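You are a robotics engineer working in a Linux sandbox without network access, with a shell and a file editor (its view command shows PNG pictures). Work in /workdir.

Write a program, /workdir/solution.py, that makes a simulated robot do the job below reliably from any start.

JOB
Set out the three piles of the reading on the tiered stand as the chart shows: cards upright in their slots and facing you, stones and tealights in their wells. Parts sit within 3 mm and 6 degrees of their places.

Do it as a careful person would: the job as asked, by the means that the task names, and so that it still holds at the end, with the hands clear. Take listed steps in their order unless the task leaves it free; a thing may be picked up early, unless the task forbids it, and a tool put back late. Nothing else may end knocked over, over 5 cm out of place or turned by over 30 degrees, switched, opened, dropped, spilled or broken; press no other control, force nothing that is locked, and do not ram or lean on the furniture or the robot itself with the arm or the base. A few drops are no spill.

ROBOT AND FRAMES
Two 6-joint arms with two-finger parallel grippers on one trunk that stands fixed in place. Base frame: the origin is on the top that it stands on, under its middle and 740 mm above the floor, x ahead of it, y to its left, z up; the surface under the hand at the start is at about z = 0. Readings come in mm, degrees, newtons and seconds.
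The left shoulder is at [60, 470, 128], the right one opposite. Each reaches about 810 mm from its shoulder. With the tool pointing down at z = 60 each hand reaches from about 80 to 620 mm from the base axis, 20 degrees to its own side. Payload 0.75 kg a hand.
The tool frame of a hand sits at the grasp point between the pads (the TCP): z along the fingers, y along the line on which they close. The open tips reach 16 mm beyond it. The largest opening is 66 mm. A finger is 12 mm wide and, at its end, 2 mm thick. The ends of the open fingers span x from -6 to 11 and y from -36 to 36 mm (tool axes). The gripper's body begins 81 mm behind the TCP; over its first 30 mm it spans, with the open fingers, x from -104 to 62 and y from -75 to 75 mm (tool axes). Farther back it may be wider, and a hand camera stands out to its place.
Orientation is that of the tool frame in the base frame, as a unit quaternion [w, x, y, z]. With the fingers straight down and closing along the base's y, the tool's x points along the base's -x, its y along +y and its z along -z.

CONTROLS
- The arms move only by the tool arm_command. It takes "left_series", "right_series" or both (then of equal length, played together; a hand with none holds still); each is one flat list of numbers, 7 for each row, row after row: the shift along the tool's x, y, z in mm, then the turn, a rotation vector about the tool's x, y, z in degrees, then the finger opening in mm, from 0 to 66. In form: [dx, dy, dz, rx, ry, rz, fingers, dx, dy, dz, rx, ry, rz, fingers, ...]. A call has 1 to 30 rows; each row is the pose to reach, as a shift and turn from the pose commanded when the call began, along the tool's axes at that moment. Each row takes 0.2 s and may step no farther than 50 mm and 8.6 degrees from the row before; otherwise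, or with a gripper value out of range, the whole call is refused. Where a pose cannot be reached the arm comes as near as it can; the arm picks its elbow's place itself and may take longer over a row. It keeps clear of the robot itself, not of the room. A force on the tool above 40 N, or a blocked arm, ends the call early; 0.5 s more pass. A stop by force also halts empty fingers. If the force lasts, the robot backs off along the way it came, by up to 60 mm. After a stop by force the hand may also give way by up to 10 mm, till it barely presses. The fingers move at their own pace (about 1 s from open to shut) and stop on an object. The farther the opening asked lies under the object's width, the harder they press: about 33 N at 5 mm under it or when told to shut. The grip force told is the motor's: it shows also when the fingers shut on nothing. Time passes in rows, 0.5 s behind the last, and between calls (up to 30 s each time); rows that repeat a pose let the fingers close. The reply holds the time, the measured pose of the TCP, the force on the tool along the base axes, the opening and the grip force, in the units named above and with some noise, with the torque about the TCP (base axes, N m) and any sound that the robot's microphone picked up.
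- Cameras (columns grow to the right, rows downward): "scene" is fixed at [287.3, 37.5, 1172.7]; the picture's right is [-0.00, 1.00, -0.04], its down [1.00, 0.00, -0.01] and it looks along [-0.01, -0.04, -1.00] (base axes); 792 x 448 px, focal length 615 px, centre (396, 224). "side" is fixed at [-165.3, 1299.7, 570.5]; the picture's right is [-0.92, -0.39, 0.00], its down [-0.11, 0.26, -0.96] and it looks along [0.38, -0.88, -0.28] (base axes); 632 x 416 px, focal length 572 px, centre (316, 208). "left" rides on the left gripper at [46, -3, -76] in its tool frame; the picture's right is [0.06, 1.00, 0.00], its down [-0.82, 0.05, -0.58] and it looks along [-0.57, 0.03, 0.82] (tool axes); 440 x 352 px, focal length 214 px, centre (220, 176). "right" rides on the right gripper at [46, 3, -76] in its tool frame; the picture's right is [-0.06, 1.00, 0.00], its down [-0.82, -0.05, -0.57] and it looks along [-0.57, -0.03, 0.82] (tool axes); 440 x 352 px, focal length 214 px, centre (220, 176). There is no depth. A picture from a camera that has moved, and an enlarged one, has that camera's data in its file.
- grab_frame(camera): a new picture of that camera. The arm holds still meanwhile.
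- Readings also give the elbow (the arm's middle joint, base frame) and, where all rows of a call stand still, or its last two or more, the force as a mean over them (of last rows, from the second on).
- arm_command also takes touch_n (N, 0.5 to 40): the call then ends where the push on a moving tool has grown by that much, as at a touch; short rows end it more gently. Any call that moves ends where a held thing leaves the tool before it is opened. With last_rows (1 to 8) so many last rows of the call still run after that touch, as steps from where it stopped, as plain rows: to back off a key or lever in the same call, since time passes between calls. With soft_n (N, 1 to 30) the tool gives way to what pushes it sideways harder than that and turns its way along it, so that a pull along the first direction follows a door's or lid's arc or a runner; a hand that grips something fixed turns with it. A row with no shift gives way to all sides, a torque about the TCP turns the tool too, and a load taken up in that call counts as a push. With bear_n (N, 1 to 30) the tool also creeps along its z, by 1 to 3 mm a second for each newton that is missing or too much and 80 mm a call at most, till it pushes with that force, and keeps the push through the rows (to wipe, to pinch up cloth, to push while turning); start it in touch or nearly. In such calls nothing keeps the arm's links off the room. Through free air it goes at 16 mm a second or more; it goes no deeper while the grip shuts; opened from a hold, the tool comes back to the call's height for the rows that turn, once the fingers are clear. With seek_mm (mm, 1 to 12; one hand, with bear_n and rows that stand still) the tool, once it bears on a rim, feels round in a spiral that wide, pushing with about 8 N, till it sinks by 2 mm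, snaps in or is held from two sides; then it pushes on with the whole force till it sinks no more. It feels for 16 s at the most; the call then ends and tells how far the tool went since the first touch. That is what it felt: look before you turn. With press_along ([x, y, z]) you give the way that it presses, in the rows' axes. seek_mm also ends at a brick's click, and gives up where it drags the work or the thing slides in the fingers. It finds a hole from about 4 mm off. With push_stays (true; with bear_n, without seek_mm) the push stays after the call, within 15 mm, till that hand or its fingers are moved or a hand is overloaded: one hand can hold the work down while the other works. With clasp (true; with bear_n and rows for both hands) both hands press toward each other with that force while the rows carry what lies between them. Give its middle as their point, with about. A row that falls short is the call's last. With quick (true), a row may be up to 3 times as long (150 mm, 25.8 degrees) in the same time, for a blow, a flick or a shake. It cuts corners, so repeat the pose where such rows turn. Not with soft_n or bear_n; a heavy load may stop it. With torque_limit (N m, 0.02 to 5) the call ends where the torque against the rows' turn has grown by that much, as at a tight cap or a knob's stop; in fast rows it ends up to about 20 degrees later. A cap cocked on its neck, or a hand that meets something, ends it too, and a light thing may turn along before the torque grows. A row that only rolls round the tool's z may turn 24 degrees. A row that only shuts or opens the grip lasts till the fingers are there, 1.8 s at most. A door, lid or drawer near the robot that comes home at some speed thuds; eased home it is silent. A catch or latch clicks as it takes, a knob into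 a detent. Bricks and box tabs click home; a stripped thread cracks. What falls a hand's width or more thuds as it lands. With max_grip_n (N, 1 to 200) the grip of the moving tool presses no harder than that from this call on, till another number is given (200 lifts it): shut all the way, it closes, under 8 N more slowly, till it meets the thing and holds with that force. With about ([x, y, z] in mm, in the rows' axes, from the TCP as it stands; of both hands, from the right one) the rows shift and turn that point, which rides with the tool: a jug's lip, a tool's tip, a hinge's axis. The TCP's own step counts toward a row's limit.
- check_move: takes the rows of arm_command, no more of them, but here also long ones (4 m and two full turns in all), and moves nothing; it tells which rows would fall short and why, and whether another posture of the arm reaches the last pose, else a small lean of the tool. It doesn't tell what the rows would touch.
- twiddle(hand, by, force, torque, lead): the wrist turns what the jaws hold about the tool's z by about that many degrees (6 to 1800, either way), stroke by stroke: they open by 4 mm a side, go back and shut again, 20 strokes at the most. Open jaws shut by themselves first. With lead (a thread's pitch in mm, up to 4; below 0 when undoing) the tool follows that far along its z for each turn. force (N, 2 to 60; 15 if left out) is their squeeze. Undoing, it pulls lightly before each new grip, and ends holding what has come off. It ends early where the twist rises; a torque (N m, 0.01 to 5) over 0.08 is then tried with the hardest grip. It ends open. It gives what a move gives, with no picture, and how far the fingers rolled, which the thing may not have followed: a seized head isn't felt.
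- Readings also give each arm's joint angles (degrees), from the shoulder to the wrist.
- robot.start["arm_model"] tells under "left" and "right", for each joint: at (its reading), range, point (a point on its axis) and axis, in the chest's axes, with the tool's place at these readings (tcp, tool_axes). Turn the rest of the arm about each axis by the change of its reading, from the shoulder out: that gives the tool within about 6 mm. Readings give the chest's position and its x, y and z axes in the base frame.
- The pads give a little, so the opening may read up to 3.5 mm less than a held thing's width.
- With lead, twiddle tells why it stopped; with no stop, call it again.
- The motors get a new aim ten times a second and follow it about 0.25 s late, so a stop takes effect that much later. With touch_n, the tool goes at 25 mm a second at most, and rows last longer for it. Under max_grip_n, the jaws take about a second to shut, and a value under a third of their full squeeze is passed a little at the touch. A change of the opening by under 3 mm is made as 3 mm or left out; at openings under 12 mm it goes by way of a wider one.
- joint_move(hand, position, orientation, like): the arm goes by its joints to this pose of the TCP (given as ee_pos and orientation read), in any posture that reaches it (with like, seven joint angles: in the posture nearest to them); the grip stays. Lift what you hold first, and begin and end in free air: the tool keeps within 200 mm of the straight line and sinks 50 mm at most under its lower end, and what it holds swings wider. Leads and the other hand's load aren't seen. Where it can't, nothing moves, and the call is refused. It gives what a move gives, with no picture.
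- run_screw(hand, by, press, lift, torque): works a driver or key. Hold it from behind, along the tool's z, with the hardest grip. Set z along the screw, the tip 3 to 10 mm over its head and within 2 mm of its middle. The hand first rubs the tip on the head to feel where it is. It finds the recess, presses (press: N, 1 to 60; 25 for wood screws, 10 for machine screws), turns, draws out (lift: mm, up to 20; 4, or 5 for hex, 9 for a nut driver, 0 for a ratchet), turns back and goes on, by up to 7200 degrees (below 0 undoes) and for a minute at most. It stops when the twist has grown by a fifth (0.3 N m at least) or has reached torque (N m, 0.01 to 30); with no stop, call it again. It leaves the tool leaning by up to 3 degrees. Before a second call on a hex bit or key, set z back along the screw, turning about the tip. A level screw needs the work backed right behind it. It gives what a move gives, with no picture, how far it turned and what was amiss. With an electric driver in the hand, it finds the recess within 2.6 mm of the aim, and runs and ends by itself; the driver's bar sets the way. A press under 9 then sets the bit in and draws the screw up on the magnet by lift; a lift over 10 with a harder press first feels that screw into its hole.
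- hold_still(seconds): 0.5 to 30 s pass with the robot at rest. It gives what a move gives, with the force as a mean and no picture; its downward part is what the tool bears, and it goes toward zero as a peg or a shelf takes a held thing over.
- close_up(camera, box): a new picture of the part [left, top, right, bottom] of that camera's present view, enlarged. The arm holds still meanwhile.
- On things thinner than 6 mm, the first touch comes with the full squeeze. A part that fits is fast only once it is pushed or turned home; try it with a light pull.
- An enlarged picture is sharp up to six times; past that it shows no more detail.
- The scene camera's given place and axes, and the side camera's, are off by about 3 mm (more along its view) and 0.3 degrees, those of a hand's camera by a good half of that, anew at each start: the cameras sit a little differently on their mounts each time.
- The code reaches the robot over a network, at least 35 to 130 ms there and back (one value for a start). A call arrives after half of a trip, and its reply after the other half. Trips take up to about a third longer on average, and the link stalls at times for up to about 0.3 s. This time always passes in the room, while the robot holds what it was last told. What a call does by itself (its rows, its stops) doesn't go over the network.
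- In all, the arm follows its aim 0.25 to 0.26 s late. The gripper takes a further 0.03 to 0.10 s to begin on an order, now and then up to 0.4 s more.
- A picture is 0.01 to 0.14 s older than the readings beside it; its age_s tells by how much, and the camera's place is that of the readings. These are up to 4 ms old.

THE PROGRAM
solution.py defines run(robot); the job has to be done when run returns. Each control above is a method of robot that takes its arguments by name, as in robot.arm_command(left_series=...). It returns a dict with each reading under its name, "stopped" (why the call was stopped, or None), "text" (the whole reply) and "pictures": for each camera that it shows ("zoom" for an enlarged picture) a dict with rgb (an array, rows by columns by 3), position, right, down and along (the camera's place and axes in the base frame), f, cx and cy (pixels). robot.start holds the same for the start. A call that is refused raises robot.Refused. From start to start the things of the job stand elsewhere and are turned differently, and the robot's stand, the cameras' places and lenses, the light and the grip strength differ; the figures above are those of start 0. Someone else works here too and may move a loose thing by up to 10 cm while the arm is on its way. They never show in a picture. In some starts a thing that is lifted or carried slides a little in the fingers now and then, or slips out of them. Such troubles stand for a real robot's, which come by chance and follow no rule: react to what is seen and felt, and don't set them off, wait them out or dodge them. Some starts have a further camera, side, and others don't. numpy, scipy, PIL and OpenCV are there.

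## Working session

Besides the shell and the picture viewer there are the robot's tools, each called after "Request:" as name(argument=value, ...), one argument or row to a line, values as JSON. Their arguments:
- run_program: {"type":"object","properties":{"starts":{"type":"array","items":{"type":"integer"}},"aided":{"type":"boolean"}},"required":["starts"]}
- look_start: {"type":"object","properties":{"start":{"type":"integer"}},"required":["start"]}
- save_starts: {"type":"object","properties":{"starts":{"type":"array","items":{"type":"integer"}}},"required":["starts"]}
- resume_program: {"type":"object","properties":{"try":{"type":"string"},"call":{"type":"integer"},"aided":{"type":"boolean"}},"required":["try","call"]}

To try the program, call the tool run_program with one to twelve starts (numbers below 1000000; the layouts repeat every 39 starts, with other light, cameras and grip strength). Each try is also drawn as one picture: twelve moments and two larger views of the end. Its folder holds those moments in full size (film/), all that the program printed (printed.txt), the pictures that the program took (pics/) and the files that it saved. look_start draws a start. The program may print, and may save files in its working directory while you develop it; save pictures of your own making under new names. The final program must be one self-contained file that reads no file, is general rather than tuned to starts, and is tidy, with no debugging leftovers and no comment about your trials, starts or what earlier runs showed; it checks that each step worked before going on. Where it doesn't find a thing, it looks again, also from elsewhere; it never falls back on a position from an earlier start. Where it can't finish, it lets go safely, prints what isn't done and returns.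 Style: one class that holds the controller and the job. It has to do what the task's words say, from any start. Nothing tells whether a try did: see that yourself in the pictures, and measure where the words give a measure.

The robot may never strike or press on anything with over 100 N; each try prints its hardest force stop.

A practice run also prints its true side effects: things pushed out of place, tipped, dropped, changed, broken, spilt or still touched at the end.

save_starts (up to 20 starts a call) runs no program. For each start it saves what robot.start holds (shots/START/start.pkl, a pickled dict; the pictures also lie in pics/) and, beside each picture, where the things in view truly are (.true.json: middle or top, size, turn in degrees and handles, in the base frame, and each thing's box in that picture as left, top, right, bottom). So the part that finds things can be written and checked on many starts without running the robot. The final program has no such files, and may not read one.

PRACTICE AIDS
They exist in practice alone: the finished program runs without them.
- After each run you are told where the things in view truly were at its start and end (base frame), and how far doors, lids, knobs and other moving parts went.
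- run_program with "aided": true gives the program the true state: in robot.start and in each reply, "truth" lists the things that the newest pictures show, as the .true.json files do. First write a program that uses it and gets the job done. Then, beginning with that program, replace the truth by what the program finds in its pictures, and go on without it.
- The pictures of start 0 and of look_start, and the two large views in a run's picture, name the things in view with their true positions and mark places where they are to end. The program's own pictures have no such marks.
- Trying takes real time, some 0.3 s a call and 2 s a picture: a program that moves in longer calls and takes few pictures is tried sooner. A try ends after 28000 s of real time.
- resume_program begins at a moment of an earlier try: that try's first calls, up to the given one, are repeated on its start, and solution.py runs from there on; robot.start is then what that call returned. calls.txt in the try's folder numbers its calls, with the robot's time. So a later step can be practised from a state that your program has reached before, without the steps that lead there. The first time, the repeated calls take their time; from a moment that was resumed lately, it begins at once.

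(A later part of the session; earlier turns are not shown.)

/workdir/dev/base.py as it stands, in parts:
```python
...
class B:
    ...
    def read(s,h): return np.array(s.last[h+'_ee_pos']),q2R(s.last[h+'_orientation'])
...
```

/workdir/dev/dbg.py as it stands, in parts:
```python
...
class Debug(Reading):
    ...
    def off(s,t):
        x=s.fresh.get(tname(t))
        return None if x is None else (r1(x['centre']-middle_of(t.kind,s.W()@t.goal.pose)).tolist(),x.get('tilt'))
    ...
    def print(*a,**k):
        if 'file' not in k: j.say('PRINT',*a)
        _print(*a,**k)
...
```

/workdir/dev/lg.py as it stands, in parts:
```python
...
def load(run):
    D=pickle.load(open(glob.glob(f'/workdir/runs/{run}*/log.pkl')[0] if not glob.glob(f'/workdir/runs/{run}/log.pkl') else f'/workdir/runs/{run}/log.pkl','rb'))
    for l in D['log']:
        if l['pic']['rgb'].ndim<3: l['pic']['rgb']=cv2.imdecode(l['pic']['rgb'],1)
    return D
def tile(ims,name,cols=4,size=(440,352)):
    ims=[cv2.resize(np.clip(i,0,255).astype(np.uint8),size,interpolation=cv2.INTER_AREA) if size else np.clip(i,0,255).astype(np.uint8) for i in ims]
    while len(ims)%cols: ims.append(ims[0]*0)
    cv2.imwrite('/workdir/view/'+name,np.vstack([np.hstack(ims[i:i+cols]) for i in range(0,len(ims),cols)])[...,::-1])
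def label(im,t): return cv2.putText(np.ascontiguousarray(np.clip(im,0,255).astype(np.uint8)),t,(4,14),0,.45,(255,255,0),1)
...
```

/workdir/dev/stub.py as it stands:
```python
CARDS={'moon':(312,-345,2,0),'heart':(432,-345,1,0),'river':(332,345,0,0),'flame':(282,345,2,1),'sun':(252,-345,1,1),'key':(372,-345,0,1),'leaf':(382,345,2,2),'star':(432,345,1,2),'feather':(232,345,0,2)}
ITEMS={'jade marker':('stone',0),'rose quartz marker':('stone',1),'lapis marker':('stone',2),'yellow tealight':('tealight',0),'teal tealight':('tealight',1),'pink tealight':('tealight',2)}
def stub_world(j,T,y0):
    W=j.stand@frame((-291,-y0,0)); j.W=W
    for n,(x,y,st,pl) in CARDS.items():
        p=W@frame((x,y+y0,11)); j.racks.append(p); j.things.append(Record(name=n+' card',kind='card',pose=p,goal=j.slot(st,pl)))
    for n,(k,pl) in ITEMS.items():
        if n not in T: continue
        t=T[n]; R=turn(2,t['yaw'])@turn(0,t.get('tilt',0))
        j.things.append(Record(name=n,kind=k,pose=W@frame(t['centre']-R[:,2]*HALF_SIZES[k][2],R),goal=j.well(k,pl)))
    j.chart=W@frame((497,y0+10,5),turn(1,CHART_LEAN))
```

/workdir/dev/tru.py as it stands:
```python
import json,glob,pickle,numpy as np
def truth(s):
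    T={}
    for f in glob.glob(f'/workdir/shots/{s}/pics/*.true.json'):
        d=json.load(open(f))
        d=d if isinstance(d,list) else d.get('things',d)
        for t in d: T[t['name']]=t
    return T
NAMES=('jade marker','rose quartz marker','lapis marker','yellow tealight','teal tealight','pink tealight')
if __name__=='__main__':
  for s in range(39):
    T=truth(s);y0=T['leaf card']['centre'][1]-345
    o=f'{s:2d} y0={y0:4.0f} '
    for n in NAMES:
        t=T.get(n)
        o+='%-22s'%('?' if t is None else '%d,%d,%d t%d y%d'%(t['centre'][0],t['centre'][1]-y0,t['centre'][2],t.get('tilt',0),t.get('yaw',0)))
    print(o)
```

Request:
run_program(
  starts=[2,14,16,4,13,18,20,21,27,30,31,33],
  aided=true,
)

```text
start 2: the program ran to its end; ended at 710 s after 474 calls; force stops 0; side effects: none; picture: runs/023_start2/film.png
truly, at the start (base frame, mm): moon card middle [312.0, -345.0, 82.0], turned -90.0 degrees; flame card middle [282.0, 345.0, 82.0], turned -90.0 degrees; leaf card middle [382.0, 345.0, 82.0], turned -90.0 degrees; heart card middle [432.0, -345.0, 82.0], turned -90.0 degrees; sun card middle [252.0, -345.0, 82.0], turned -90.0 degrees; star card middle [432.0, 345.0, 82.0], turned -90.0 degrees; river card middle [332.0, 345.0, 82.0], turned -90.0 degrees; key card middle [372.0, -345.0, 82.0], turned -90.0 degrees; feather card middle [232.0, 345.0, 82.0], turned -90.0 degrees; jade marker middle [421.0, -215.0, 30.0], turned 62.0 degrees; yellow tealight middle [177.0, 236.0, 17.0], turned -1.0 degrees; rose quartz marker middle [375.0, 248.0, 30.0], turned -118.0 degrees; teal tealight middle [243.0, -237.0, 17.0], turned 90.0 degrees; lapis marker middle [445.0, 158.0, 30.0], turned -10.0 degrees; pink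 tealight middle [441.0, -157.0, 17.0], turned 15.0 degrees; tiered stand middle [291.0, 0.0, 46.0], turned -90.0 degrees
truly, at the end (base frame, mm): moon card middle [463.0, -96.0, 35.0], turned -94.0 degrees; flame card middle [371.0, 1.0, 138.0], turned -90.0 degrees; leaf card middle [372.0, 286.0, 60.0], turned -90.0 degrees; heart card middle [335.0, 119.0, 113.0], turned -90.0 degrees; sun card middle [329.0, 1.0, 113.0], turned -90.0 degrees; star card middle [329.0, -117.0, 113.0], turned -90.0 degrees; river card middle [307.0, 148.0, 97.0], turned -90.0 degrees; key card middle [287.0, -1.0, 88.0], turned -90.0 degrees; feather card middle [287.0, -118.0, 88.0], turned -90.0 degrees; jade marker middle [421.0, -215.0, 30.0], turned 62.0 degrees; yellow tealight middle [177.0, 236.0, 17.0], turned -1.0 degrees; rose quartz marker middle [375.0, 248.0, 30.0], turned -118.0 degrees; teal tealight middle [243.0, -237.0, 17.0], turned 90.0 degrees; lapis marker middle [445.0, 158.0, 30.0], turned -10.0 degrees; pink tealight middle [441.0, -157.0, 17.0], turned 15.0 degrees; sun cloth middle [439.0, 564.0, 25.0], its own corners [[325.0, 579.0, 54.0], [368.0, 530.0, 1.0], [598.0, 545.0, 15.0], [463.0, 706.0, 12.0]], 31% lying open
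moon card lies ([463.0, -96.0, 36.0], -94.0, 70) p 36
leaf card lies ([373.0, 286.0, 62.0], -90.0, 43) p 42
river card lies ([307.0, 148.0, 97.0], -90.0, 26) p 98
calls 474 pics 103 t 710 real 1112 cpu 25

start 14: the program ran to its end; ended at 550 s after 346 calls; force stops 0; side effects: none; picture: runs/023_start14/film.png
truly, at the start (base frame, mm): moon card middle [312.0, -345.0, 82.0], turned -90.0 degrees; flame card middle [282.0, 345.0, 82.0], turned -90.0 degrees; leaf card middle [382.0, 345.0, 82.0], turned -90.0 degrees; heart card middle [432.0, -345.0, 82.0], turned -90.0 degrees; sun card middle [252.0, -345.0, 82.0], turned -90.0 degrees; star card middle [432.0, 345.0, 82.0], turned -90.0 degrees; river card middle [332.0, 345.0, 82.0], turned -90.0 degrees; key card middle [372.0, -345.0, 82.0], turned -90.0 degrees; feather card middle [232.0, 345.0, 82.0], turned -90.0 degrees; jade marker middle [375.0, -251.0, 30.0], turned -168.0 degrees; yellow tealight middle [356.0, 263.0, 17.0], turned -6.0 degrees; rose quartz marker middle [287.0, 457.0, 14.0], turned 6.0 degrees; teal tealight middle [230.0, -233.0, 17.0], turned 36.0 degrees; lapis marker middle [442.0, 38.0, 30.0], turned -140.0 degrees; pink tealight middle [431.0, -39.0, 17.0], turned -7.0 degrees; sun cloth middle [439.0, 564.0, 25.0], its own corners [[325.0, 579.0, 54.0], [368.0, 530.0, 1.0], [598.0, 545.0, 15.0], [463.0, 706.0, 12.0]], 31% lying open
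truly, at the end (base frame, mm): moon card middle [319.0, -345.0, 82.0], turned -90.0 degrees; flame card middle [370.0, 1.0, 138.0], turned -90.0 degrees; leaf card middle [463.0, -41.0, 33.0], turned -90.0 degrees; heart card middle [329.0, 119.0, 113.0], turned -90.0 degrees; sun card middle [329.0, 0.0, 113.0], turned -90.0 degrees; star card middle [324.0, -117.0, 113.0], turned -90.0 degrees; river card middle [288.0, 117.0, 88.0], turned -90.0 degrees; key card middle [429.0, -76.0, 68.0], turned -70.0 degrees; feather card middle [287.0, -117.0, 88.0], turned -90.0 degrees; jade marker middle [375.0, -251.0, 30.0], turned -168.0 degrees; yellow tealight middle [356.0, 263.0, 17.0], turned -6.0 degrees; rose quartz marker middle [287.0, 457.0, 14.0], turned 6.0 degrees; teal tealight middle [230.0, -233.0, 17.0], turned 36.0 degrees; lapis marker middle [442.0, 38.0, 30.0], turned -140.0 degrees; pink tealight middle [432.0, -39.0, 17.0], turned -8.0 degrees; tiered stand middle [290.0, 0.0, 46.0], turned -90.0 degrees
moon card lies ([309.0, -345.0, 82.0], -90.0, 4) p 33
leaf card lies ([464.0, -40.0, 34.0], -89.0, 80) p 39
key card lies ([429.0, -76.0, 68.0], -70.0, 112) p 75
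calls 346 pics 86 t 550 real 835 cpu 20

start 16: the program ran to its end; ended at 1300 s after 1037 calls; force stops 0; side effects: none; picture: runs/023_start16/film.png
truly, at the start (base frame, mm): moon card middle [312.0, -345.0, 82.0], turned -90.0 degrees; flame card middle [282.0, 345.0, 82.0], turned -90.0 degrees; leaf card middle [382.0, 345.0, 82.0], turned -90.0 degrees; heart card middle [432.0, -345.0, 82.0], turned -90.0 degrees; sun card middle [252.0, -345.0, 82.0], turned -90.0 degrees; star card middle [432.0, 345.0, 82.0], turned -90.0 degrees; river card middle [332.0, 345.0, 82.0], turned -90.0 degrees; key card middle [372.0, -345.0, 82.0], turned -90.0 degrees; feather card middle [232.0, 345.0, 82.0], turned -90.0 degrees; jade marker middle [243.0, -222.0, 30.0], turned 20.0 degrees; yellow tealight middle [309.0, 223.0, 17.0], turned 71.0 degrees; rose quartz marker middle [202.0, 244.0, 30.0], turned -115.0 degrees; teal tealight middle [439.0, -141.0, 17.0], turned -56.0 degrees; lapis marker middle [496.0, 143.0, 21.0], turned 117.0 degrees; pink tealight middle [457.0, -236.0, 17.0], turned -80.0 degrees; sun cloth middle [439.0, 564.0, 25.0], its own corners [[325.0, 579.0, 54.0], [368.0, 530.0, 1.0], [598.0, 545.0, 15.0], [463.0, 706.0, 12.0]], 31% lying open
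truly, at the end (base frame, mm): moon card middle [373.0, 121.0, 138.0], turned -90.0 degrees; flame card middle [280.0, 28.0, 57.0], turned -53.0 degrees; leaf card middle [463.0, 97.0, 28.0], turned -90.0 degrees; heart card middle [337.0, 122.0, 113.0], turned -90.0 degrees; sun card middle [368.0, 1.0, 138.0], turned -90.0 degrees; star card middle [331.0, -115.0, 113.0], turned -90.0 degrees; river card middle [332.0, 344.0, 90.0], turned -90.0 degrees; key card middle [373.0, -115.0, 138.0], turned -90.0 degrees; feather card middle [284.0, -115.0, 88.0], turned -90.0 degrees; jade marker middle [244.0, -220.0, 30.0], turned 20.0 degrees; yellow tealight middle [310.0, 225.0, 17.0], turned 71.0 degrees; rose quartz marker middle [203.0, 246.0, 30.0], turned -115.0 degrees; teal tealight middle [440.0, -139.0, 17.0], turned -56.0 degrees; lapis marker middle [493.0, 143.0, 17.0], turned 110.0 degrees; pink tealight middle [458.0, -234.0, 17.0], turned -80.0 degrees; tiered stand middle [292.0, 2.0, 46.0], turned -90.0 degrees
leaf card lies ([462.0, 96.0, 28.0], -90.0, 75) p 51
flame card lies ([288.0, 28.0, 64.0], -51.0, 62) p 76
something is in the way of the middle card of pile 2
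the middle card of pile 2 does not go in
the middle card of pile 2 does not go in
something is in the way of the middle card of pile 2
something is in the way of the low card of pile 2
something is in the way of the low card of pile 2
something is in the way of the low card of pile 2
the low card of pile 2 does not go in
there is no way to set the low card of pile 2 down as it is held
BUDGET
calls 1038 pics 189 t 1300 real 2616 cpu 35

start 4: the program ran to its end; ended at 1114 s after 932 calls; force stops 0; side effects: none; picture: runs/023_start4/film.png
truly, at the start (base frame, mm): moon card middle [312.0, -345.0, 82.0], turned -90.0 degrees; flame card middle [282.0, 345.0, 82.0], turned -90.0 degrees; leaf card middle [382.0, 345.0, 82.0], turned -90.0 degrees; heart card middle [432.0, -345.0, 82.0], turned -90.0 degrees; sun card middle [252.0, -345.0, 82.0], turned -90.0 degrees; star card middle [432.0, 345.0, 82.0], turned -90.0 degrees; river card middle [332.0, 345.0, 82.0], turned -90.0 degrees; key card middle [372.0, -345.0, 82.0], turned -90.0 degrees; feather card middle [232.0, 345.0, 82.0], turned -90.0 degrees; jade marker middle [323.0, -237.0, 30.0], turned 90.0 degrees; yellow tealight middle [306.0, 241.0, 17.0], turned 58.0 degrees; rose quartz marker middle [174.0, 237.0, 30.0], turned -48.0 degrees; teal tealight middle [265.0, -249.0, 17.0], turned 164.0 degrees; lapis marker middle [560.0, 264.0, 21.0], turned 170.0 degrees; pink tealight middle [433.0, -107.0, 17.0], turned -152.0 degrees; sun cloth middle [439.0, 564.0, 25.0], its own corners [[325.0, 579.0, 54.0], [368.0, 530.0, 1.0], [598.0, 545.0, 15.0], [463.0, 706.0, 12.0]], 31% lying open
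truly, at the end (base frame, mm): moon card middle [310.0, 38.0, 62.0], turned -94.0 degrees; flame card middle [325.0, 246.0, 26.0], turned -83.0 degrees; leaf card middle [372.0, -119.0, 138.0], turned -90.0 degrees; heart card middle [278.0, 56.0, 52.0], turned -151.0 degrees; sun card middle [323.0, -324.0, 52.0], turned -90.0 degrees; star card middle [331.0, -119.0, 113.0], turned -90.0 degrees; river card middle [470.0, 82.0, 28.0], turned -98.0 degrees; key card middle [380.0, -345.0, 82.0], turned -90.0 degrees; feather card middle [284.0, -120.0, 88.0], turned -90.0 degrees; jade marker middle [324.0, -237.0, 30.0], turned 90.0 degrees; yellow tealight middle [307.0, 242.0, 17.0], turned 57.0 degrees; rose quartz marker middle [175.0, 237.0, 30.0], turned -48.0 degrees; teal tealight middle [266.0, -249.0, 17.0], turned 164.0 degrees; lapis marker middle [560.0, 264.0, 21.0], turned 170.0 degrees; pink tealight middle [434.0, -107.0, 17.0], turned -152.0 degrees; sun cloth middle [439.0, 564.0, 25.0], its own corners [[325.0, 579.0, 54.0], [368.0, 530.0, 1.0], [598.0, 545.0, 15.0], [463.0, 706.0, 12.0]], 31% lying open
moon card lies ([303.0, 59.0, 60.0], -88.0, 117) p 30
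the middle card of pile 1 does not go in
the middle card of pile 1 does not go in
there is no way to set the middle card of pile 1 down as it is held
there is no way to set the middle card of pile 1 down as it is held
there is no way to set the middle card of pile 1 down as it is held
there is no way to set the middle card of pile 1 down as it is held
there is no way to set the middle card of pile 1 down as it is held
there is no way to set the middle card of pile 1 down as it is held
there is no way to set the middle card of pile 1 down as it is held
there is no way to set the middle card of pile 1 down as it is held
there is no way to set the middle card of pile 1 down as it is held
there is no way to set the middle card of pile 1 down as it is held
there is no way to set the middle card of pile 1 down as it is held
flame card lies ([325.0, 246.0, 26.0], -83.0, 90) p 115
sun card lies ([322.0, -323.0, 52.0], -90.0, 54) p 121
key card lies ([379.0, -345.0, 82.0], -90.0, 5) p 127
something is in the way of the low card of pile 1
something is in the way of the low card of pile 1
something is in the way of the low card of pile 1
river card lies ([470.0, 82.0, 28.0], -98.0, 105) p 181
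calls 932 pics 186 t 1114 real 2300 cpu 30

start 13: the program ran to its end; ended at 584 s after 396 calls; force stops 0; side effects: none; picture: runs/023_start13/film.png
truly, at the start (base frame, mm): moon card middle [312.0, -345.0, 82.0], turned -90.0 degrees; flame card middle [282.0, 345.0, 82.0], turned -90.0 degrees; leaf card middle [382.0, 345.0, 82.0], turned -90.0 degrees; heart card middle [432.0, -345.0, 82.0], turned -90.0 degrees; sun card middle [252.0, -345.0, 82.0], turned -90.0 degrees; star card middle [432.0, 345.0, 82.0], turned -90.0 degrees; river card middle [332.0, 345.0, 82.0], turned -90.0 degrees; key card middle [372.0, -345.0, 82.0], turned -90.0 degrees; feather card middle [232.0, 345.0, 82.0], turned -90.0 degrees; jade marker middle [495.0, -170.0, 14.0], turned 84.0 degrees; yellow tealight middle [389.0, 241.0, 17.0], turned 178.0 degrees; rose quartz marker middle [194.0, 225.0, 30.0], turned 19.0 degrees; teal tealight middle [337.0, -262.0, 17.0], turned 85.0 degrees; lapis marker middle [486.0, 149.0, 14.0], turned -91.0 degrees; pink tealight middle [454.0, -74.0, 17.0], turned -16.0 degrees; tiered stand middle [291.0, 0.0, 46.0], turned -90.0 degrees
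truly, at the end (base frame, mm): moon card middle [444.0, -9.0, 44.0], turned -90.0 degrees; flame card middle [315.0, 279.0, 27.0], turned -97.0 degrees; leaf card middle [441.0, 200.0, 27.0], turned 34.0 degrees; heart card middle [329.0, 119.0, 113.0], turned -90.0 degrees; sun card middle [327.0, 0.0, 113.0], turned -90.0 degrees; star card middle [329.0, -118.0, 113.0], turned -90.0 degrees; river card middle [284.0, 117.0, 88.0], turned -90.0 degrees; key card middle [287.0, 0.0, 88.0], turned -90.0 degrees; feather card middle [287.0, -119.0, 88.0], turned -90.0 degrees; jade marker middle [495.0, -170.0, 14.0], turned 84.0 degrees; yellow tealight middle [396.0, 245.0, 17.0], turned -177.0 degrees; rose quartz marker middle [194.0, 225.0, 30.0], turned 19.0 degrees; teal tealight middle [337.0, -262.0, 17.0], turned 85.0 degrees; lapis marker middle [486.0, 149.0, 14.0], turned -91.0 degrees; pink tealight middle [454.0, -74.0, 17.0], turned -16.0 degrees; tiered stand middle [290.0, 0.0, 46.0], turned -90.0 degrees
leaf card lies ([394.0, 196.0, 54.0], -115.0, 90) p 33
the right arm was stopped: the held thing left the tool
flame card lies ([298.0, 295.0, 66.0], -85.0, 37) p 66
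calls 396 pics 89 t 584 real 890 cpu 21

start 18: the program ran to its end; ended at 914 s after 663 calls; force stops 0; side effects: none; picture: runs/023_start18/film.png
truly, at the start (base frame, mm): moon card middle [312.0, -345.0, 82.0], turned -90.0 degrees; flame card middle [282.0, 345.0, 82.0], turned -90.0 degrees; leaf card middle [382.0, 345.0, 82.0], turned -90.0 degrees; heart card middle [432.0, -345.0, 82.0], turned -90.0 degrees; sun card middle [252.0, -345.0, 82.0], turned -90.0 degrees; star card middle [432.0, 345.0, 82.0], turned -90.0 degrees; river card middle [332.0, 345.0, 82.0], turned -90.0 degrees; key card middle [372.0, -345.0, 82.0], turned -90.0 degrees; feather card middle [232.0, 345.0, 82.0], turned -90.0 degrees; jade marker middle [432.0, -188.0, 30.0], turned -75.0 degrees; yellow tealight middle [375.0, 256.0, 17.0], turned -177.0 degrees; rose quartz marker middle [191.0, 251.0, 30.0], turned 86.0 degrees; teal tealight middle [374.0, -229.0, 17.0], turned -94.0 degrees; lapis marker middle [453.0, 162.0, 30.0], turned -120.0 degrees; pink tealight middle [444.0, -111.0, 17.0], turned -45.0 degrees; tiered stand middle [291.0, 0.0, 46.0], turned -90.0 degrees
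truly, at the end (base frame, mm): moon card middle [367.0, 118.0, 138.0], turned -90.0 degrees; flame card middle [372.0, -1.0, 138.0], turned -90.0 degrees; leaf card middle [372.0, -119.0, 138.0], turned -90.0 degrees; heart card middle [438.0, 68.0, 51.0], turned -116.0 degrees; sun card middle [261.0, -197.0, 46.0], turned -85.0 degrees; star card middle [259.0, -88.0, 46.0], turned -92.0 degrees; river card middle [288.0, 116.0, 88.0], turned -90.0 degrees; key card middle [252.0, -117.0, 45.0], turned -88.0 degrees; feather card middle [336.0, -119.0, 113.0], turned -90.0 degrees; jade marker middle [432.0, -188.0, 30.0], turned -75.0 degrees; yellow tealight middle [375.0, 256.0, 17.0], turned -177.0 degrees; rose quartz marker middle [191.0, 251.0, 30.0], turned 86.0 degrees; teal tealight middle [374.0, -229.0, 17.0], turned -94.0 degrees; lapis marker middle [453.0, 162.0, 30.0], turned -120.0 degrees; pink tealight middle [444.0, -111.0, 17.0], turned -45.0 degrees; tiered stand middle [291.0, -1.0, 46.0], turned -90.0 degrees
star card lies ([260.0, -83.0, 46.0], -93.0, 104) p 51
heart card lies ([438.0, 69.0, 51.0], -116.0, 60) p 57
something is in the way of the low card of pile 3
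something is in the way of the low card of pile 3
something is in the way of the low card of pile 3
sun card lies ([265.0, -195.0, 43.0], -82.0, 74) p 114
something is in the way of the low card of pile 2
something is in the way of the low card of pile 2
there is no way to set the low card of pile 2 down as it is held
there is no way to set the low card of pile 2 down as it is held
something is in the way of the low card of pile 2
there is no way to set the low card of pile 2 down as it is held
there is no way to set the low card of pile 2 down as it is held
there is no way to set the low card of pile 2 down as it is held
there is no way to set the low card of pile 2 down as it is held
there is no way to set the low card of pile 2 down as it is held
there is no way to set the low card of pile 2 down as it is held
there is no way to set the low card of pile 2 down as it is held
there is no way to set the low card of pile 2 down as it is held
there is no way to set the low card of pile 2 down as it is held
there is no way to set the low card of pile 2 down as it is held
calls 663 pics 145 t 913 real 1657 cpu 28

start 20: the program ran to its end; ended at 641 s after 417 calls; force stops 0; side effects: none; picture: runs/023_start20/film.png
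truly, at the start (base frame, mm): moon card middle [312.0, -345.0, 82.0], turned -90.0 degrees; flame card middle [282.0, 345.0, 82.0], turned -90.0 degrees; leaf card middle [382.0, 345.0, 82.0], turned -90.0 degrees; heart card middle [432.0, -345.0, 82.0], turned -90.0 degrees; sun card middle [252.0, -345.0, 82.0], turned -90.0 degrees; star card middle [432.0, 345.0, 82.0], turned -90.0 degrees; river card middle [332.0, 345.0, 82.0], turned -90.0 degrees; key card middle [372.0, -345.0, 82.0], turned -90.0 degrees; feather card middle [232.0, 345.0, 82.0], turned -90.0 degrees; jade marker middle [398.0, -443.0, 14.0], turned 13.0 degrees; yellow tealight middle [312.0, 224.0, 17.0], turned -30.0 degrees; rose quartz marker middle [385.0, 244.0, 30.0], turned 105.0 degrees; teal tealight middle [243.0, -237.0, 17.0], turned 90.0 degrees; lapis marker middle [473.0, 138.0, 21.0], turned -145.0 degrees; pink tealight middle [353.0, -249.0, 17.0], turned -93.0 degrees; sun cloth middle [439.0, 564.0, 25.0], its own corners [[325.0, 579.0, 54.0], [368.0, 530.0, 1.0], [599.0, 545.0, 15.0], [464.0, 706.0, 12.0]], 31% lying open
truly, at the end (base frame, mm): moon card middle [369.0, 119.0, 138.0], turned -90.0 degrees; flame card middle [377.0, 1.0, 138.0], turned -90.0 degrees; leaf card middle [368.0, -118.0, 138.0], turned -90.0 degrees; heart card middle [445.0, -283.0, 27.0], turned -72.0 degrees; sun card middle [328.0, 0.0, 113.0], turned -90.0 degrees; star card middle [465.0, 183.0, 27.0], turned -86.0 degrees; river card middle [288.0, 117.0, 88.0], turned -90.0 degrees; key card middle [326.0, -245.0, 26.0], turned -90.0 degrees; feather card middle [287.0, -119.0, 88.0], turned -90.0 degrees; jade marker middle [398.0, -443.0, 14.0], turned 13.0 degrees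; yellow tealight middle [312.0, 224.0, 17.0], turned -30.0 degrees; rose quartz marker middle [385.0, 244.0, 30.0], turned 105.0 degrees; teal tealight middle [243.0, -237.0, 17.0], turned 90.0 degrees; lapis marker middle [473.0, 138.0, 21.0], turned -145.0 degrees; tiered stand middle [290.0, 0.0, 46.0], turned -90.0 degrees; card work board middle [313.0, 0.0, 14.0], turned -90.0 degrees
star card lies ([466.0, 183.0, 27.0], -86.0, 90) p 47
heart card lies ([444.0, -285.0, 26.0], -71.0, 81) p 53
key card lies ([326.0, -245.0, 26.0], -90.0, 90) p 80
calls 417 pics 91 t 640 real 988 cpu 22

start 21: the program ran to its end; ended at 1025 s after 816 calls; force stops 0; side effects: none; picture: runs/023_start21/film.png
truly, at the start (base frame, mm): moon card middle [312.0, -345.0, 82.0], turned -90.0 degrees; flame card middle [282.0, 345.0, 82.0], turned -90.0 degrees; leaf card middle [382.0, 345.0, 82.0], turned -90.0 degrees; heart card middle [432.0, -345.0, 82.0], turned -90.0 degrees; sun card middle [252.0, -345.0, 82.0], turned -90.0 degrees; star card middle [432.0, 345.0, 82.0], turned -90.0 degrees; river card middle [332.0, 345.0, 82.0], turned -90.0 degrees; key card middle [372.0, -345.0, 82.0], turned -90.0 degrees; feather card middle [232.0, 345.0, 82.0], turned -90.0 degrees; jade marker middle [442.0, -98.0, 30.0], turned 107.0 degrees; yellow tealight middle [296.0, 242.0, 17.0], turned 0.0 degrees; rose quartz marker middle [243.0, 223.0, 30.0], turned 81.0 degrees; teal tealight middle [300.0, -255.0, 17.0], turned 122.0 degrees; lapis marker middle [446.0, -18.0, 30.0], turned -122.0 degrees; pink tealight middle [432.0, -185.0, 17.0], turned -144.0 degrees; sun cloth middle [439.0, 564.0, 25.0], its own corners [[325.0, 579.0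, 54.0], [368.0, 530.0, 1.0], [599.0, 545.0, 15.0], [464.0, 706.0, 12.0]], 31% lying open
truly, at the end (base frame, mm): moon card middle [323.0, -349.0, 52.0], turned -90.0 degrees; flame card middle [379.0, 0.0, 138.0], turned -90.0 degrees; leaf card middle [373.0, -118.0, 138.0], turned -90.0 degrees; heart card middle [331.0, 117.0, 113.0], turned -90.0 degrees; sun card middle [288.0, -116.0, 88.0], turned -90.0 degrees; star card middle [326.0, -117.0, 113.0], turned -90.0 degrees; river card middle [289.0, 117.0, 88.0], turned -90.0 degrees; key card middle [380.0, -345.0, 82.0], turned -90.0 degrees; feather card middle [312.0, -13.0, 62.0], turned -90.0 degrees; jade marker middle [443.0, -98.0, 30.0], turned 107.0 degrees; yellow tealight middle [297.0, 242.0, 17.0], turned 0.0 degrees; rose quartz marker middle [244.0, 223.0, 30.0], turned 81.0 degrees; teal tealight middle [301.0, -255.0, 17.0], turned 122.0 degrees; lapis marker middle [447.0, -18.0, 30.0], turned -122.0 degrees; tiered stand middle [292.0, 1.0, 46.0], turned -90.0 degrees; card work board middle [314.0, 0.0, 14.0], turned -90.0 degrees
moon card lies ([345.0, -349.0, 87.0], -90.0, 32) p 43
feather card lies ([307.0, -15.0, 61.0], -90.0, 62) p 61
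the middle card of pile 2 does not go in
the middle card of pile 2 does not go in
the middle card of pile 2 does not go in
there is no way to set the middle card of pile 2 down as it is held
there is no way to set the middle card of pile 2 down as it is held
key card lies ([380.0, -345.0, 82.0], -90.0, 5) p 119
calls 816 pics 130 t 1025 real 2112 cpu 27

start 27: the program ran to its end; ended at 584 s after 357 calls; force stops 0; side effects: none; picture: runs/023_start27/film.png
truly, at the start (base frame, mm): moon card middle [312.0, -345.0, 82.0], turned -90.0 degrees; flame card middle [282.0, 345.0, 82.0], turned -90.0 degrees; leaf card middle [382.0, 345.0, 82.0], turned -90.0 degrees; heart card middle [432.0, -345.0, 82.0], turned -90.0 degrees; sun card middle [252.0, -345.0, 82.0], turned -90.0 degrees; star card middle [432.0, 345.0, 82.0], turned -90.0 degrees; river card middle [332.0, 345.0, 82.0], turned -90.0 degrees; key card middle [372.0, -345.0, 82.0], turned -90.0 degrees; feather card middle [232.0, 345.0, 82.0], turned -90.0 degrees; jade marker middle [347.0, -242.0, 30.0], turned 135.0 degrees; yellow tealight middle [304.0, 226.0, 17.0], turned -54.0 degrees; rose quartz marker middle [381.0, 261.0, 30.0], turned -86.0 degrees; teal tealight middle [243.0, -237.0, 17.0], turned 90.0 degrees; lapis marker middle [430.0, 259.0, 30.0], turned 82.0 degrees; pink tealight middle [403.0, -237.0, 17.0], turned 90.0 degrees; sun cloth middle [439.0, 564.0, 25.0], its own corners [[325.0, 579.0, 54.0], [368.0, 530.0, 1.0], [599.0, 545.0, 15.0], [464.0, 706.0, 12.0]], 31% lying open
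truly, at the end (base frame, mm): moon card middle [372.0, 117.0, 138.0], turned -90.0 degrees; flame card middle [372.0, 1.0, 138.0], turned -90.0 degrees; leaf card middle [371.0, -118.0, 138.0], turned -90.0 degrees; heart card middle [443.0, -277.0, 26.0], turned -73.0 degrees; sun card middle [221.0, -43.0, 30.0], turned -108.0 degrees; star card middle [336.0, -118.0, 113.0], turned -90.0 degrees; river card middle [261.0, 330.0, 28.0], turned 174.0 degrees; key card middle [287.0, -118.0, 88.0], turned -90.0 degrees; feather card middle [318.0, -120.0, 101.0], turned -92.0 degrees; jade marker middle [347.0, -242.0, 30.0], turned 134.0 degrees; yellow tealight middle [304.0, 226.0, 17.0], turned -54.0 degrees; rose quartz marker middle [381.0, 261.0, 30.0], turned -86.0 degrees; teal tealight middle [243.0, -237.0, 17.0], turned 90.0 degrees; lapis marker middle [430.0, 259.0, 30.0], turned 82.0 degrees; pink tealight middle [403.0, -237.0, 17.0], turned 90.0 degrees; sun cloth middle [439.0, 564.0, 25.0], its own corners [[325.0, 579.0, 54.0], [368.0, 530.0, 1.0], [599.0, 545.0, 15.0], [464.0, 706.0, 12.0]], 31% lying open
heart card lies ([442.0, -278.0, 26.0], -74.0, 72) p 51
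feather card lies ([315.0, -118.0, 100.0], -90.0, 20) p 57
sun card lies ([278.0, -41.0, 76.0], -108.0, 46) p 69
something is in the way of the low card of pile 2
something is in the way of the low card of pile 2
there is no way to set the low card of pile 2 down as it is held
there is no way to set the low card of pile 2 down as it is held
there is no way to set the low card of pile 2 down as it is held
river card lies ([261.0, 330.0, 28.0], 174.0, 90) p 92
calls 357 pics 97 t 584 real 909 cpu 22

start 30: the program ran to its end; ended at 889 s after 675 calls; force stops 0; side effects: none; picture: runs/023_start30/film.png
truly, at the start (base frame, mm): moon card middle [312.0, -395.0, 82.0], turned -90.0 degrees; flame card middle [282.0, 295.0, 82.0], turned -90.0 degrees; leaf card middle [382.0, 295.0, 82.0], turned -90.0 degrees; heart card middle [432.0, -395.0, 82.0], turned -90.0 degrees; sun card middle [252.0, -395.0, 82.0], turned -90.0 degrees; star card middle [432.0, 295.0, 82.0], turned -90.0 degrees; river card middle [332.0, 295.0, 82.0], turned -90.0 degrees; key card middle [372.0, -395.0, 82.0], turned -90.0 degrees; feather card middle [232.0, 295.0, 82.0], turned -90.0 degrees; jade marker middle [419.0, -310.0, 30.0], turned 64.0 degrees; yellow tealight middle [323.0, 187.0, 17.0], turned 90.0 degrees; rose quartz marker middle [242.0, 161.0, 30.0], turned 86.0 degrees; teal tealight middle [272.0, -297.0, 17.0], turned -80.0 degrees; lapis marker middle [510.0, 242.0, 21.0], turned 127.0 degrees; pink tealight middle [452.0, -213.0, 17.0], turned -40.0 degrees; sun cloth middle [439.0, 514.0, 25.0], its own corners [[325.0, 529.0, 54.0], [368.0, 480.0, 1.0], [598.0, 495.0, 15.0], [463.0, 656.0, 12.0]], 31% lying open
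truly, at the end (base frame, mm): moon card middle [445.0, -173.0, 34.0], turned -148.0 degrees; flame card middle [348.0, -63.0, 138.0], turned -93.0 degrees; leaf card middle [264.0, -58.0, 88.0], turned -93.0 degrees; heart card middle [419.0, -44.0, 47.0], turned -93.0 degrees; sun card middle [317.0, -62.0, 113.0], turned -93.0 degrees; star card middle [310.0, -177.0, 113.0], turned -93.0 degrees; river card middle [276.0, 61.0, 88.0], turned -93.0 degrees; key card middle [448.0, -183.0, 34.0], turned -114.0 degrees; feather card middle [153.0, 283.0, 15.0], turned -111.0 degrees; jade marker middle [419.0, -310.0, 30.0], turned 64.0 degrees; yellow tealight middle [323.0, 187.0, 17.0], turned 90.0 degrees; rose quartz marker middle [242.0, 161.0, 30.0], turned 86.0 degrees; teal tealight middle [272.0, -297.0, 17.0], turned -80.0 degrees; lapis marker middle [510.0, 242.0, 21.0], turned 127.0 degrees; pink tealight middle [452.0, -213.0, 17.0], turned -40.0 degrees; tiered stand middle [272.0, -58.0, 46.0], turned -93.0 degrees
feather card lies ([154.0, 283.0, 15.0], -111.0, 99) p 45
moon card lies ([377.0, -350.0, 98.0], -91.0, 7) p 51
heart card lies ([405.0, -45.0, 70.0], -90.0, 31) p 64
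the low card of pile 2 does not go in
the low card of pile 2 does not go in
there is no way to set the low card of pile 2 down as it is held
something is in the way of the low card of pile 2
there is no way to set the low card of pile 2 down as it is held
there is no way to set the low card of pile 2 down as it is held
calls 675 pics 121 t 889 real 1563 cpu 25

start 31: the program ran to its end; ended at 559 s after 363 calls; force stops 0; side effects: none; picture: runs/023_start31/film.png
truly, at the start (base frame, mm): moon card middle [312.0, -345.0, 82.0], turned -90.0 degrees; flame card middle [282.0, 345.0, 82.0], turned -90.0 degrees; leaf card middle [382.0, 345.0, 82.0], turned -90.0 degrees; heart card middle [432.0, -345.0, 82.0], turned -90.0 degrees; sun card middle [252.0, -345.0, 82.0], turned -90.0 degrees; star card middle [432.0, 345.0, 82.0], turned -90.0 degrees; river card middle [332.0, 345.0, 82.0], turned -90.0 degrees; key card middle [372.0, -345.0, 82.0], turned -90.0 degrees; feather card middle [232.0, 345.0, 82.0], turned -90.0 degrees; jade marker middle [445.0, -75.0, 30.0], turned -179.0 degrees; yellow tealight middle [323.0, 237.0, 17.0], turned 90.0 degrees; rose quartz marker middle [274.0, 242.0, 30.0], turned 11.0 degrees; teal tealight middle [426.0, -162.0, 17.0], turned -2.0 degrees; lapis marker middle [419.0, 247.0, 30.0], turned -95.0 degrees; pink tealight middle [333.0, -254.0, 17.0], turned 15.0 degrees; sun cloth middle [439.0, 564.0, 25.0], its own corners [[325.0, 579.0, 54.0], [368.0, 530.0, 1.0], [598.0, 545.0, 15.0], [463.0, 706.0, 12.0]], 31% lying open
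truly, at the end (base frame, mm): moon card middle [371.0, 117.0, 138.0], turned -90.0 degrees; flame card middle [427.0, 4.0, 50.0], turned -90.0 degrees; leaf card middle [371.0, -117.0, 138.0], turned -90.0 degrees; heart card middle [405.0, -230.0, 17.0], turned -89.0 degrees; sun card middle [329.0, -1.0, 113.0], turned -90.0 degrees; star card middle [411.0, 225.0, 39.0], turned -86.0 degrees; river card middle [287.0, 117.0, 88.0], turned -90.0 degrees; key card middle [288.0, -1.0, 88.0], turned -90.0 degrees; feather card middle [287.0, -119.0, 88.0], turned -90.0 degrees; jade marker middle [445.0, -75.0, 30.0], turned -179.0 degrees; yellow tealight middle [323.0, 237.0, 17.0], turned 90.0 degrees; rose quartz marker middle [274.0, 242.0, 30.0], turned 11.0 degrees; teal tealight middle [426.0, -162.0, 17.0], turned -2.0 degrees; lapis marker middle [419.0, 247.0, 30.0], turned -95.0 degrees; pink tealight middle [333.0, -254.0, 17.0], turned 15.0 degrees; tiered stand middle [290.0, 0.0, 46.0], turned -90.0 degrees
heart card lies ([405.0, -230.0, 17.0], -89.0, 82) p 51
star card lies ([411.0, 225.0, 39.0], -86.0, 90) p 57
flame card lies ([427.0, 5.0, 51.0], -90.0, 45) p 69
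calls 363 pics 94 t 559 real 845 cpu 21

start 33: the program ran to its end; ended at 1300 s after 1141 calls; force stops 0; side effects: spread key is still touched; picture: runs/023_start33/film.png
truly, at the start (base frame, mm): moon card middle [312.0, -345.0, 82.0], turned -90.0 degrees; flame card middle [282.0, 345.0, 82.0], turned -90.0 degrees; leaf card middle [382.0, 345.0, 82.0], turned -90.0 degrees; heart card middle [432.0, -345.0, 82.0], turned -90.0 degrees; sun card middle [252.0, -345.0, 82.0], turned -90.0 degrees; star card middle [432.0, 345.0, 82.0], turned -90.0 degrees; river card middle [332.0, 345.0, 82.0], turned -90.0 degrees; key card middle [372.0, -345.0, 82.0], turned -90.0 degrees; feather card middle [232.0, 345.0, 82.0], turned -90.0 degrees; jade marker middle [324.0, -222.0, 30.0], turned 50.0 degrees; yellow tealight middle [378.0, 243.0, 17.0], turned 74.0 degrees; rose quartz marker middle [185.0, 250.0, 30.0], turned 63.0 degrees; teal tealight middle [243.0, -237.0, 17.0], turned 90.0 degrees; lapis marker middle [510.0, 311.0, 21.0], turned 136.0 degrees; pink tealight middle [443.0, -144.0, 17.0], turned 68.0 degrees; sun cloth middle [439.0, 564.0, 25.0], its own corners [[325.0, 579.0, 54.0], [368.0, 530.0, 1.0], [598.0, 545.0, 15.0], [463.0, 706.0, 12.0]], 31% lying open
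truly, at the end (base frame, mm): moon card middle [207.0, -237.0, 20.0], turned -90.0 degrees; flame card middle [226.0, 132.0, 40.0], turned -115.0 degrees; leaf card middle [375.0, -116.0, 138.0], turned -88.0 degrees; heart card middle [255.0, 69.0, 47.0], turned -102.0 degrees; sun card middle [358.0, 119.0, 138.0], turned -88.0 degrees; star card middle [328.0, -118.0, 113.0], turned -88.0 degrees; river card middle [332.0, 346.0, 82.0], turned -90.0 degrees; key card middle [326.0, 0.0, 131.0], turned -89.0 degrees; feather card middle [281.0, -120.0, 88.0], turned -88.0 degrees; jade marker middle [324.0, -221.0, 30.0], turned 50.0 degrees; yellow tealight middle [378.0, 244.0, 17.0], turned 74.0 degrees; rose quartz marker middle [185.0, 251.0, 30.0], turned 63.0 degrees; teal tealight middle [244.0, -236.0, 17.0], turned 90.0 degrees; lapis marker middle [510.0, 311.0, 21.0], turned 136.0 degrees; pink tealight middle [443.0, -143.0, 17.0], turned 68.0 degrees; tiered stand middle [285.0, -1.0, 46.0], turned -88.0 degrees
moon card lies ([215.0, -238.0, 22.0], -91.0, 105) p 33
the right arm was stopped: the held thing left the tool
something is in the way of the middle card of pile 1
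something is in the way of the middle card of pile 1
heart card lies ([279.0, 59.0, 56.0], -88.0, 113) p 55
flame card lies ([267.0, 115.0, 50.0], -99.0, 73) p 75
the middle card of pile 2 does not go in
the middle card of pile 2 does not go in
the middle card of pile 2 does not go in
there is no way to set the middle card of pile 2 down as it is held
there is no way to set the middle card of pile 2 down as it is held
the middle card of pile 2 does not go in
something is in the way of the low card of pile 2
something is in the way of the low card of pile 2
something is in the way of the low card of pile 2
BUDGET
calls 1143 pics 196 t 1300 real 2872 cpu 33
```

```bash
cd /workdir && python3 - <<'E'
import re,glob,numpy as np
R=[]
for f in sorted(glob.glob('/workdir/runs/023*/notes.txt')):
    seq=[]
    for l in open(f):
        m=re.search(r'toss (\S+) tip (\S+) w (\S+) lean (\S+) true \(\[(\S+), (\S+), (\S+)\], (\S+)\)',l)
        if m: seq.append(tuple(map(float,m.groups())))
        if 'off true' in l and seq:
            if abs(seq[0][5])<10: R.append((f.split('/')[-2][4:],seq))
            seq=[]
for w in (12.9,14.9):
    S=[(n,s) for n,s in R if s[0][0]==w]
    print(w,len(S),'first ok',sum(-.35<s[0][3]<.9 for n,s in S),'final ok',sum(-.35<s[-1][3]<.9 for n,s in S))
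    for n,s in S:
        if len(s)>1 or not -.35<s[-1][3]<.9: print('  ',n,[(x[1],x[3],x[7]) for x in s])
E
python3 - <<'E'
exec(open('/workdir/dev/off.py').read())
import os
ex=[]
for d in sorted(glob.glob('/workdir/runs/023*/log.pkl')):
    run=d.split('/')[-2]; D=load(run); L=D['log']
    for i,l in enumerate(L):
        if l['tag'].startswith('fallen') and l['camera']=='scene' and l['pic']['f']>700 and L[i-1]['camera']=='scene' and L[i-1]['pic']['f']<700:
            n=l['tag'][7:]; t=l['truth'].get(n)
            ex.append((run,i,n,t and (t['centre'],t['yaw'],t['tilt'],t['size']),l['pic']['rgb']))
pickle.dump([e[:4] for e in ex],open('/workdir/dev/fallen.pkl','wb'))
print(len(ex))
ims=[label(cv2.resize(e[4][:,172:620],(300,300),interpolation=cv2.INTER_AREA)*1.25,f'{k} {e[2][:-5]} {e[3] and e[3][2]}') for k,e in enumerate(ex)]
tile(ims[:20],'m.png',5,None); tile(ims[20:],'m2.png',5,None)
E
```

```text
12.9 32 first ok 20 final ok 20
   start13 [(-3.8, -0.9, 1.0)]
   start16 [(-3.4, -1.0, 1.0)]
   start16 [(-1.3, -0.4, 1.0)]
   start18 [(-4.1, -1.5, 2.0)]
   start18 [(-3.9, -1.3, 2.0)]
   start2 [(-4.4, -4.2, 4.0)]
   start20 [(-3.4, -1.0, 1.0)]
   start20 [(-3.9, -1.0, 1.0)]
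   start20 [(-4.2, -0.9, 1.0)]
   start27 [(-4.0, -0.6, 0.0)]
   start33 [(-3.4, -3.0, 3.0)]
   start4 [(-3.2, -0.4, 1.0)]
14.9 27 first ok 17 final ok 17
   start13 [(-4.8, -2.6, 3.0)]
   start14 [(-4.8, -1.1, 1.0)]
   start16 [(-3.7, -0.7, 1.0)]
   start2 [(-6.0, -0.9, 0.0)]
   start20 [(-4.5, -1.1, 1.0)]
   start21 [(-5.1, 0.9, 0.0)]
   start27 [(-4.7, -0.9, 1.0)]
   start31 [(-4.2, -0.4, 1.0)]
   start33 [(-4.6, -0.6, 0.0)]
   start4 [(-4.7, -1.6, 1.0)]
37
```

View /workdir/view/m.png

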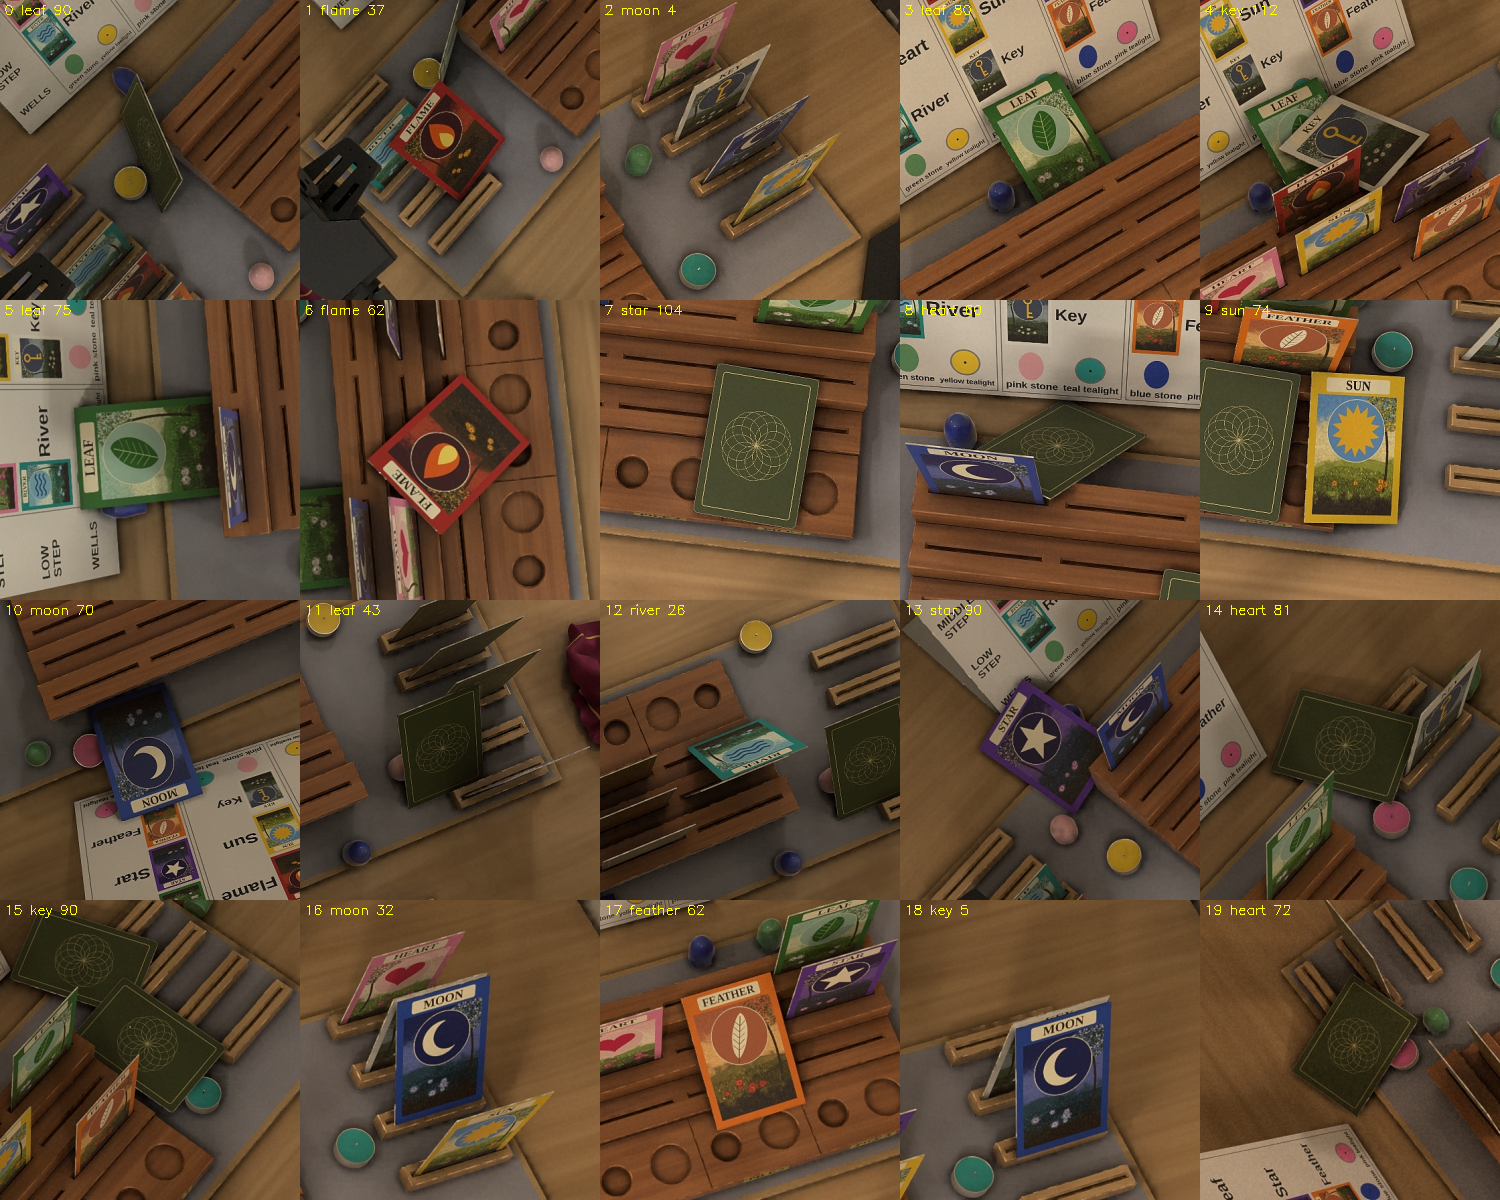

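```bash
cd /workdir && python3 - <<'E'
exec(open('/workdir/dev/off.py').read())
ex=pickle.load(open('dev/fallen.pkl','rb'))
for k in (0,2,7):
    run,i,n,t=ex[k]; L=load(run)['log']; print(run,n,t)
    for j in range(i-1,i+3): l=L[j]; print('  ',j,l['camera'],l['tag'],l['pic']['rgb'].shape,round(l['pic']['f']),np.round(l['pic']['position']),np.round(l['pic']['along'],2))
import cv2; print(cv2.imread('view/m.png').shape)
E
ls -la view/m.png view/m2.png
```

```text
023_start13 leaf card ([394.0, 196.0, 54.0], -115.0, 90, [97.0, 1.0, 142.0])
   33 scene fallen leaf card (448, 792, 3) 539 [ -26.  358. 1332.] [ 0.24 -0.29 -0.92]
   34 scene fallen leaf card (448, 792, 3) 1676 [ -26.  358. 1332.] [ 0.24 -0.29 -0.92]
   35 left fallen leaf card (352, 440, 3) 341 [206. 189. 323.] [ 0.92  0.02 -0.4 ]
   36 left fallen leaf card (352, 440, 3) 341 [387. 381. 312.] [ 0.39 -0.7  -0.6 ]
023_start14 moon card ([309.0, -345.0, 82.0], -90.0, 4, [97.0, 1.0, 142.0])
   33 scene fallen moon card (448, 792, 3) 449 [  41.  162. 1080.] [ 0.27 -0.16 -0.95]
   34 scene fallen moon card (448, 792, 3) 1501 [  41.  162. 1080.] [ 0.27 -0.16 -0.95]
   35 right fallen moon card (352, 440, 3) 341 [ 304. -346.  416.] [ 0.19 -0.36 -0.91]
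   36 right fallen moon card (352, 440, 3) 341 [ 307. -480.  384.] [ 0.38  0.23 -0.9 ]
023_start18 star card ([260.0, -83.0, 46.0], -93.0, 104, [97.0, 1.0, 142.0])
   51 scene fallen star card (448, 792, 3) 615 [  21.  -27. 1042.] [ 0.28  0.03 -0.96]
   52 scene fallen star card (448, 792, 3) 1622 [  21.  -27. 1042.] [ 0.28  0.03 -0.96]
   53 right fallen star card (352, 440, 3) 341 [ 74. -92. 312.] [ 0.8  -0.23 -0.56]
   54 right fallen star card (352, 440, 3) 341 [ 265. -279.  313.] [ 0.37  0.78 -0.5 ]
(1200, 1500, 3)
-rw-r--r-- 1 agent agent 2919391 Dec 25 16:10 view/m.png
-rw-r--r-- 1 agent agent 2423244 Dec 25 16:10 view/m2.png
```

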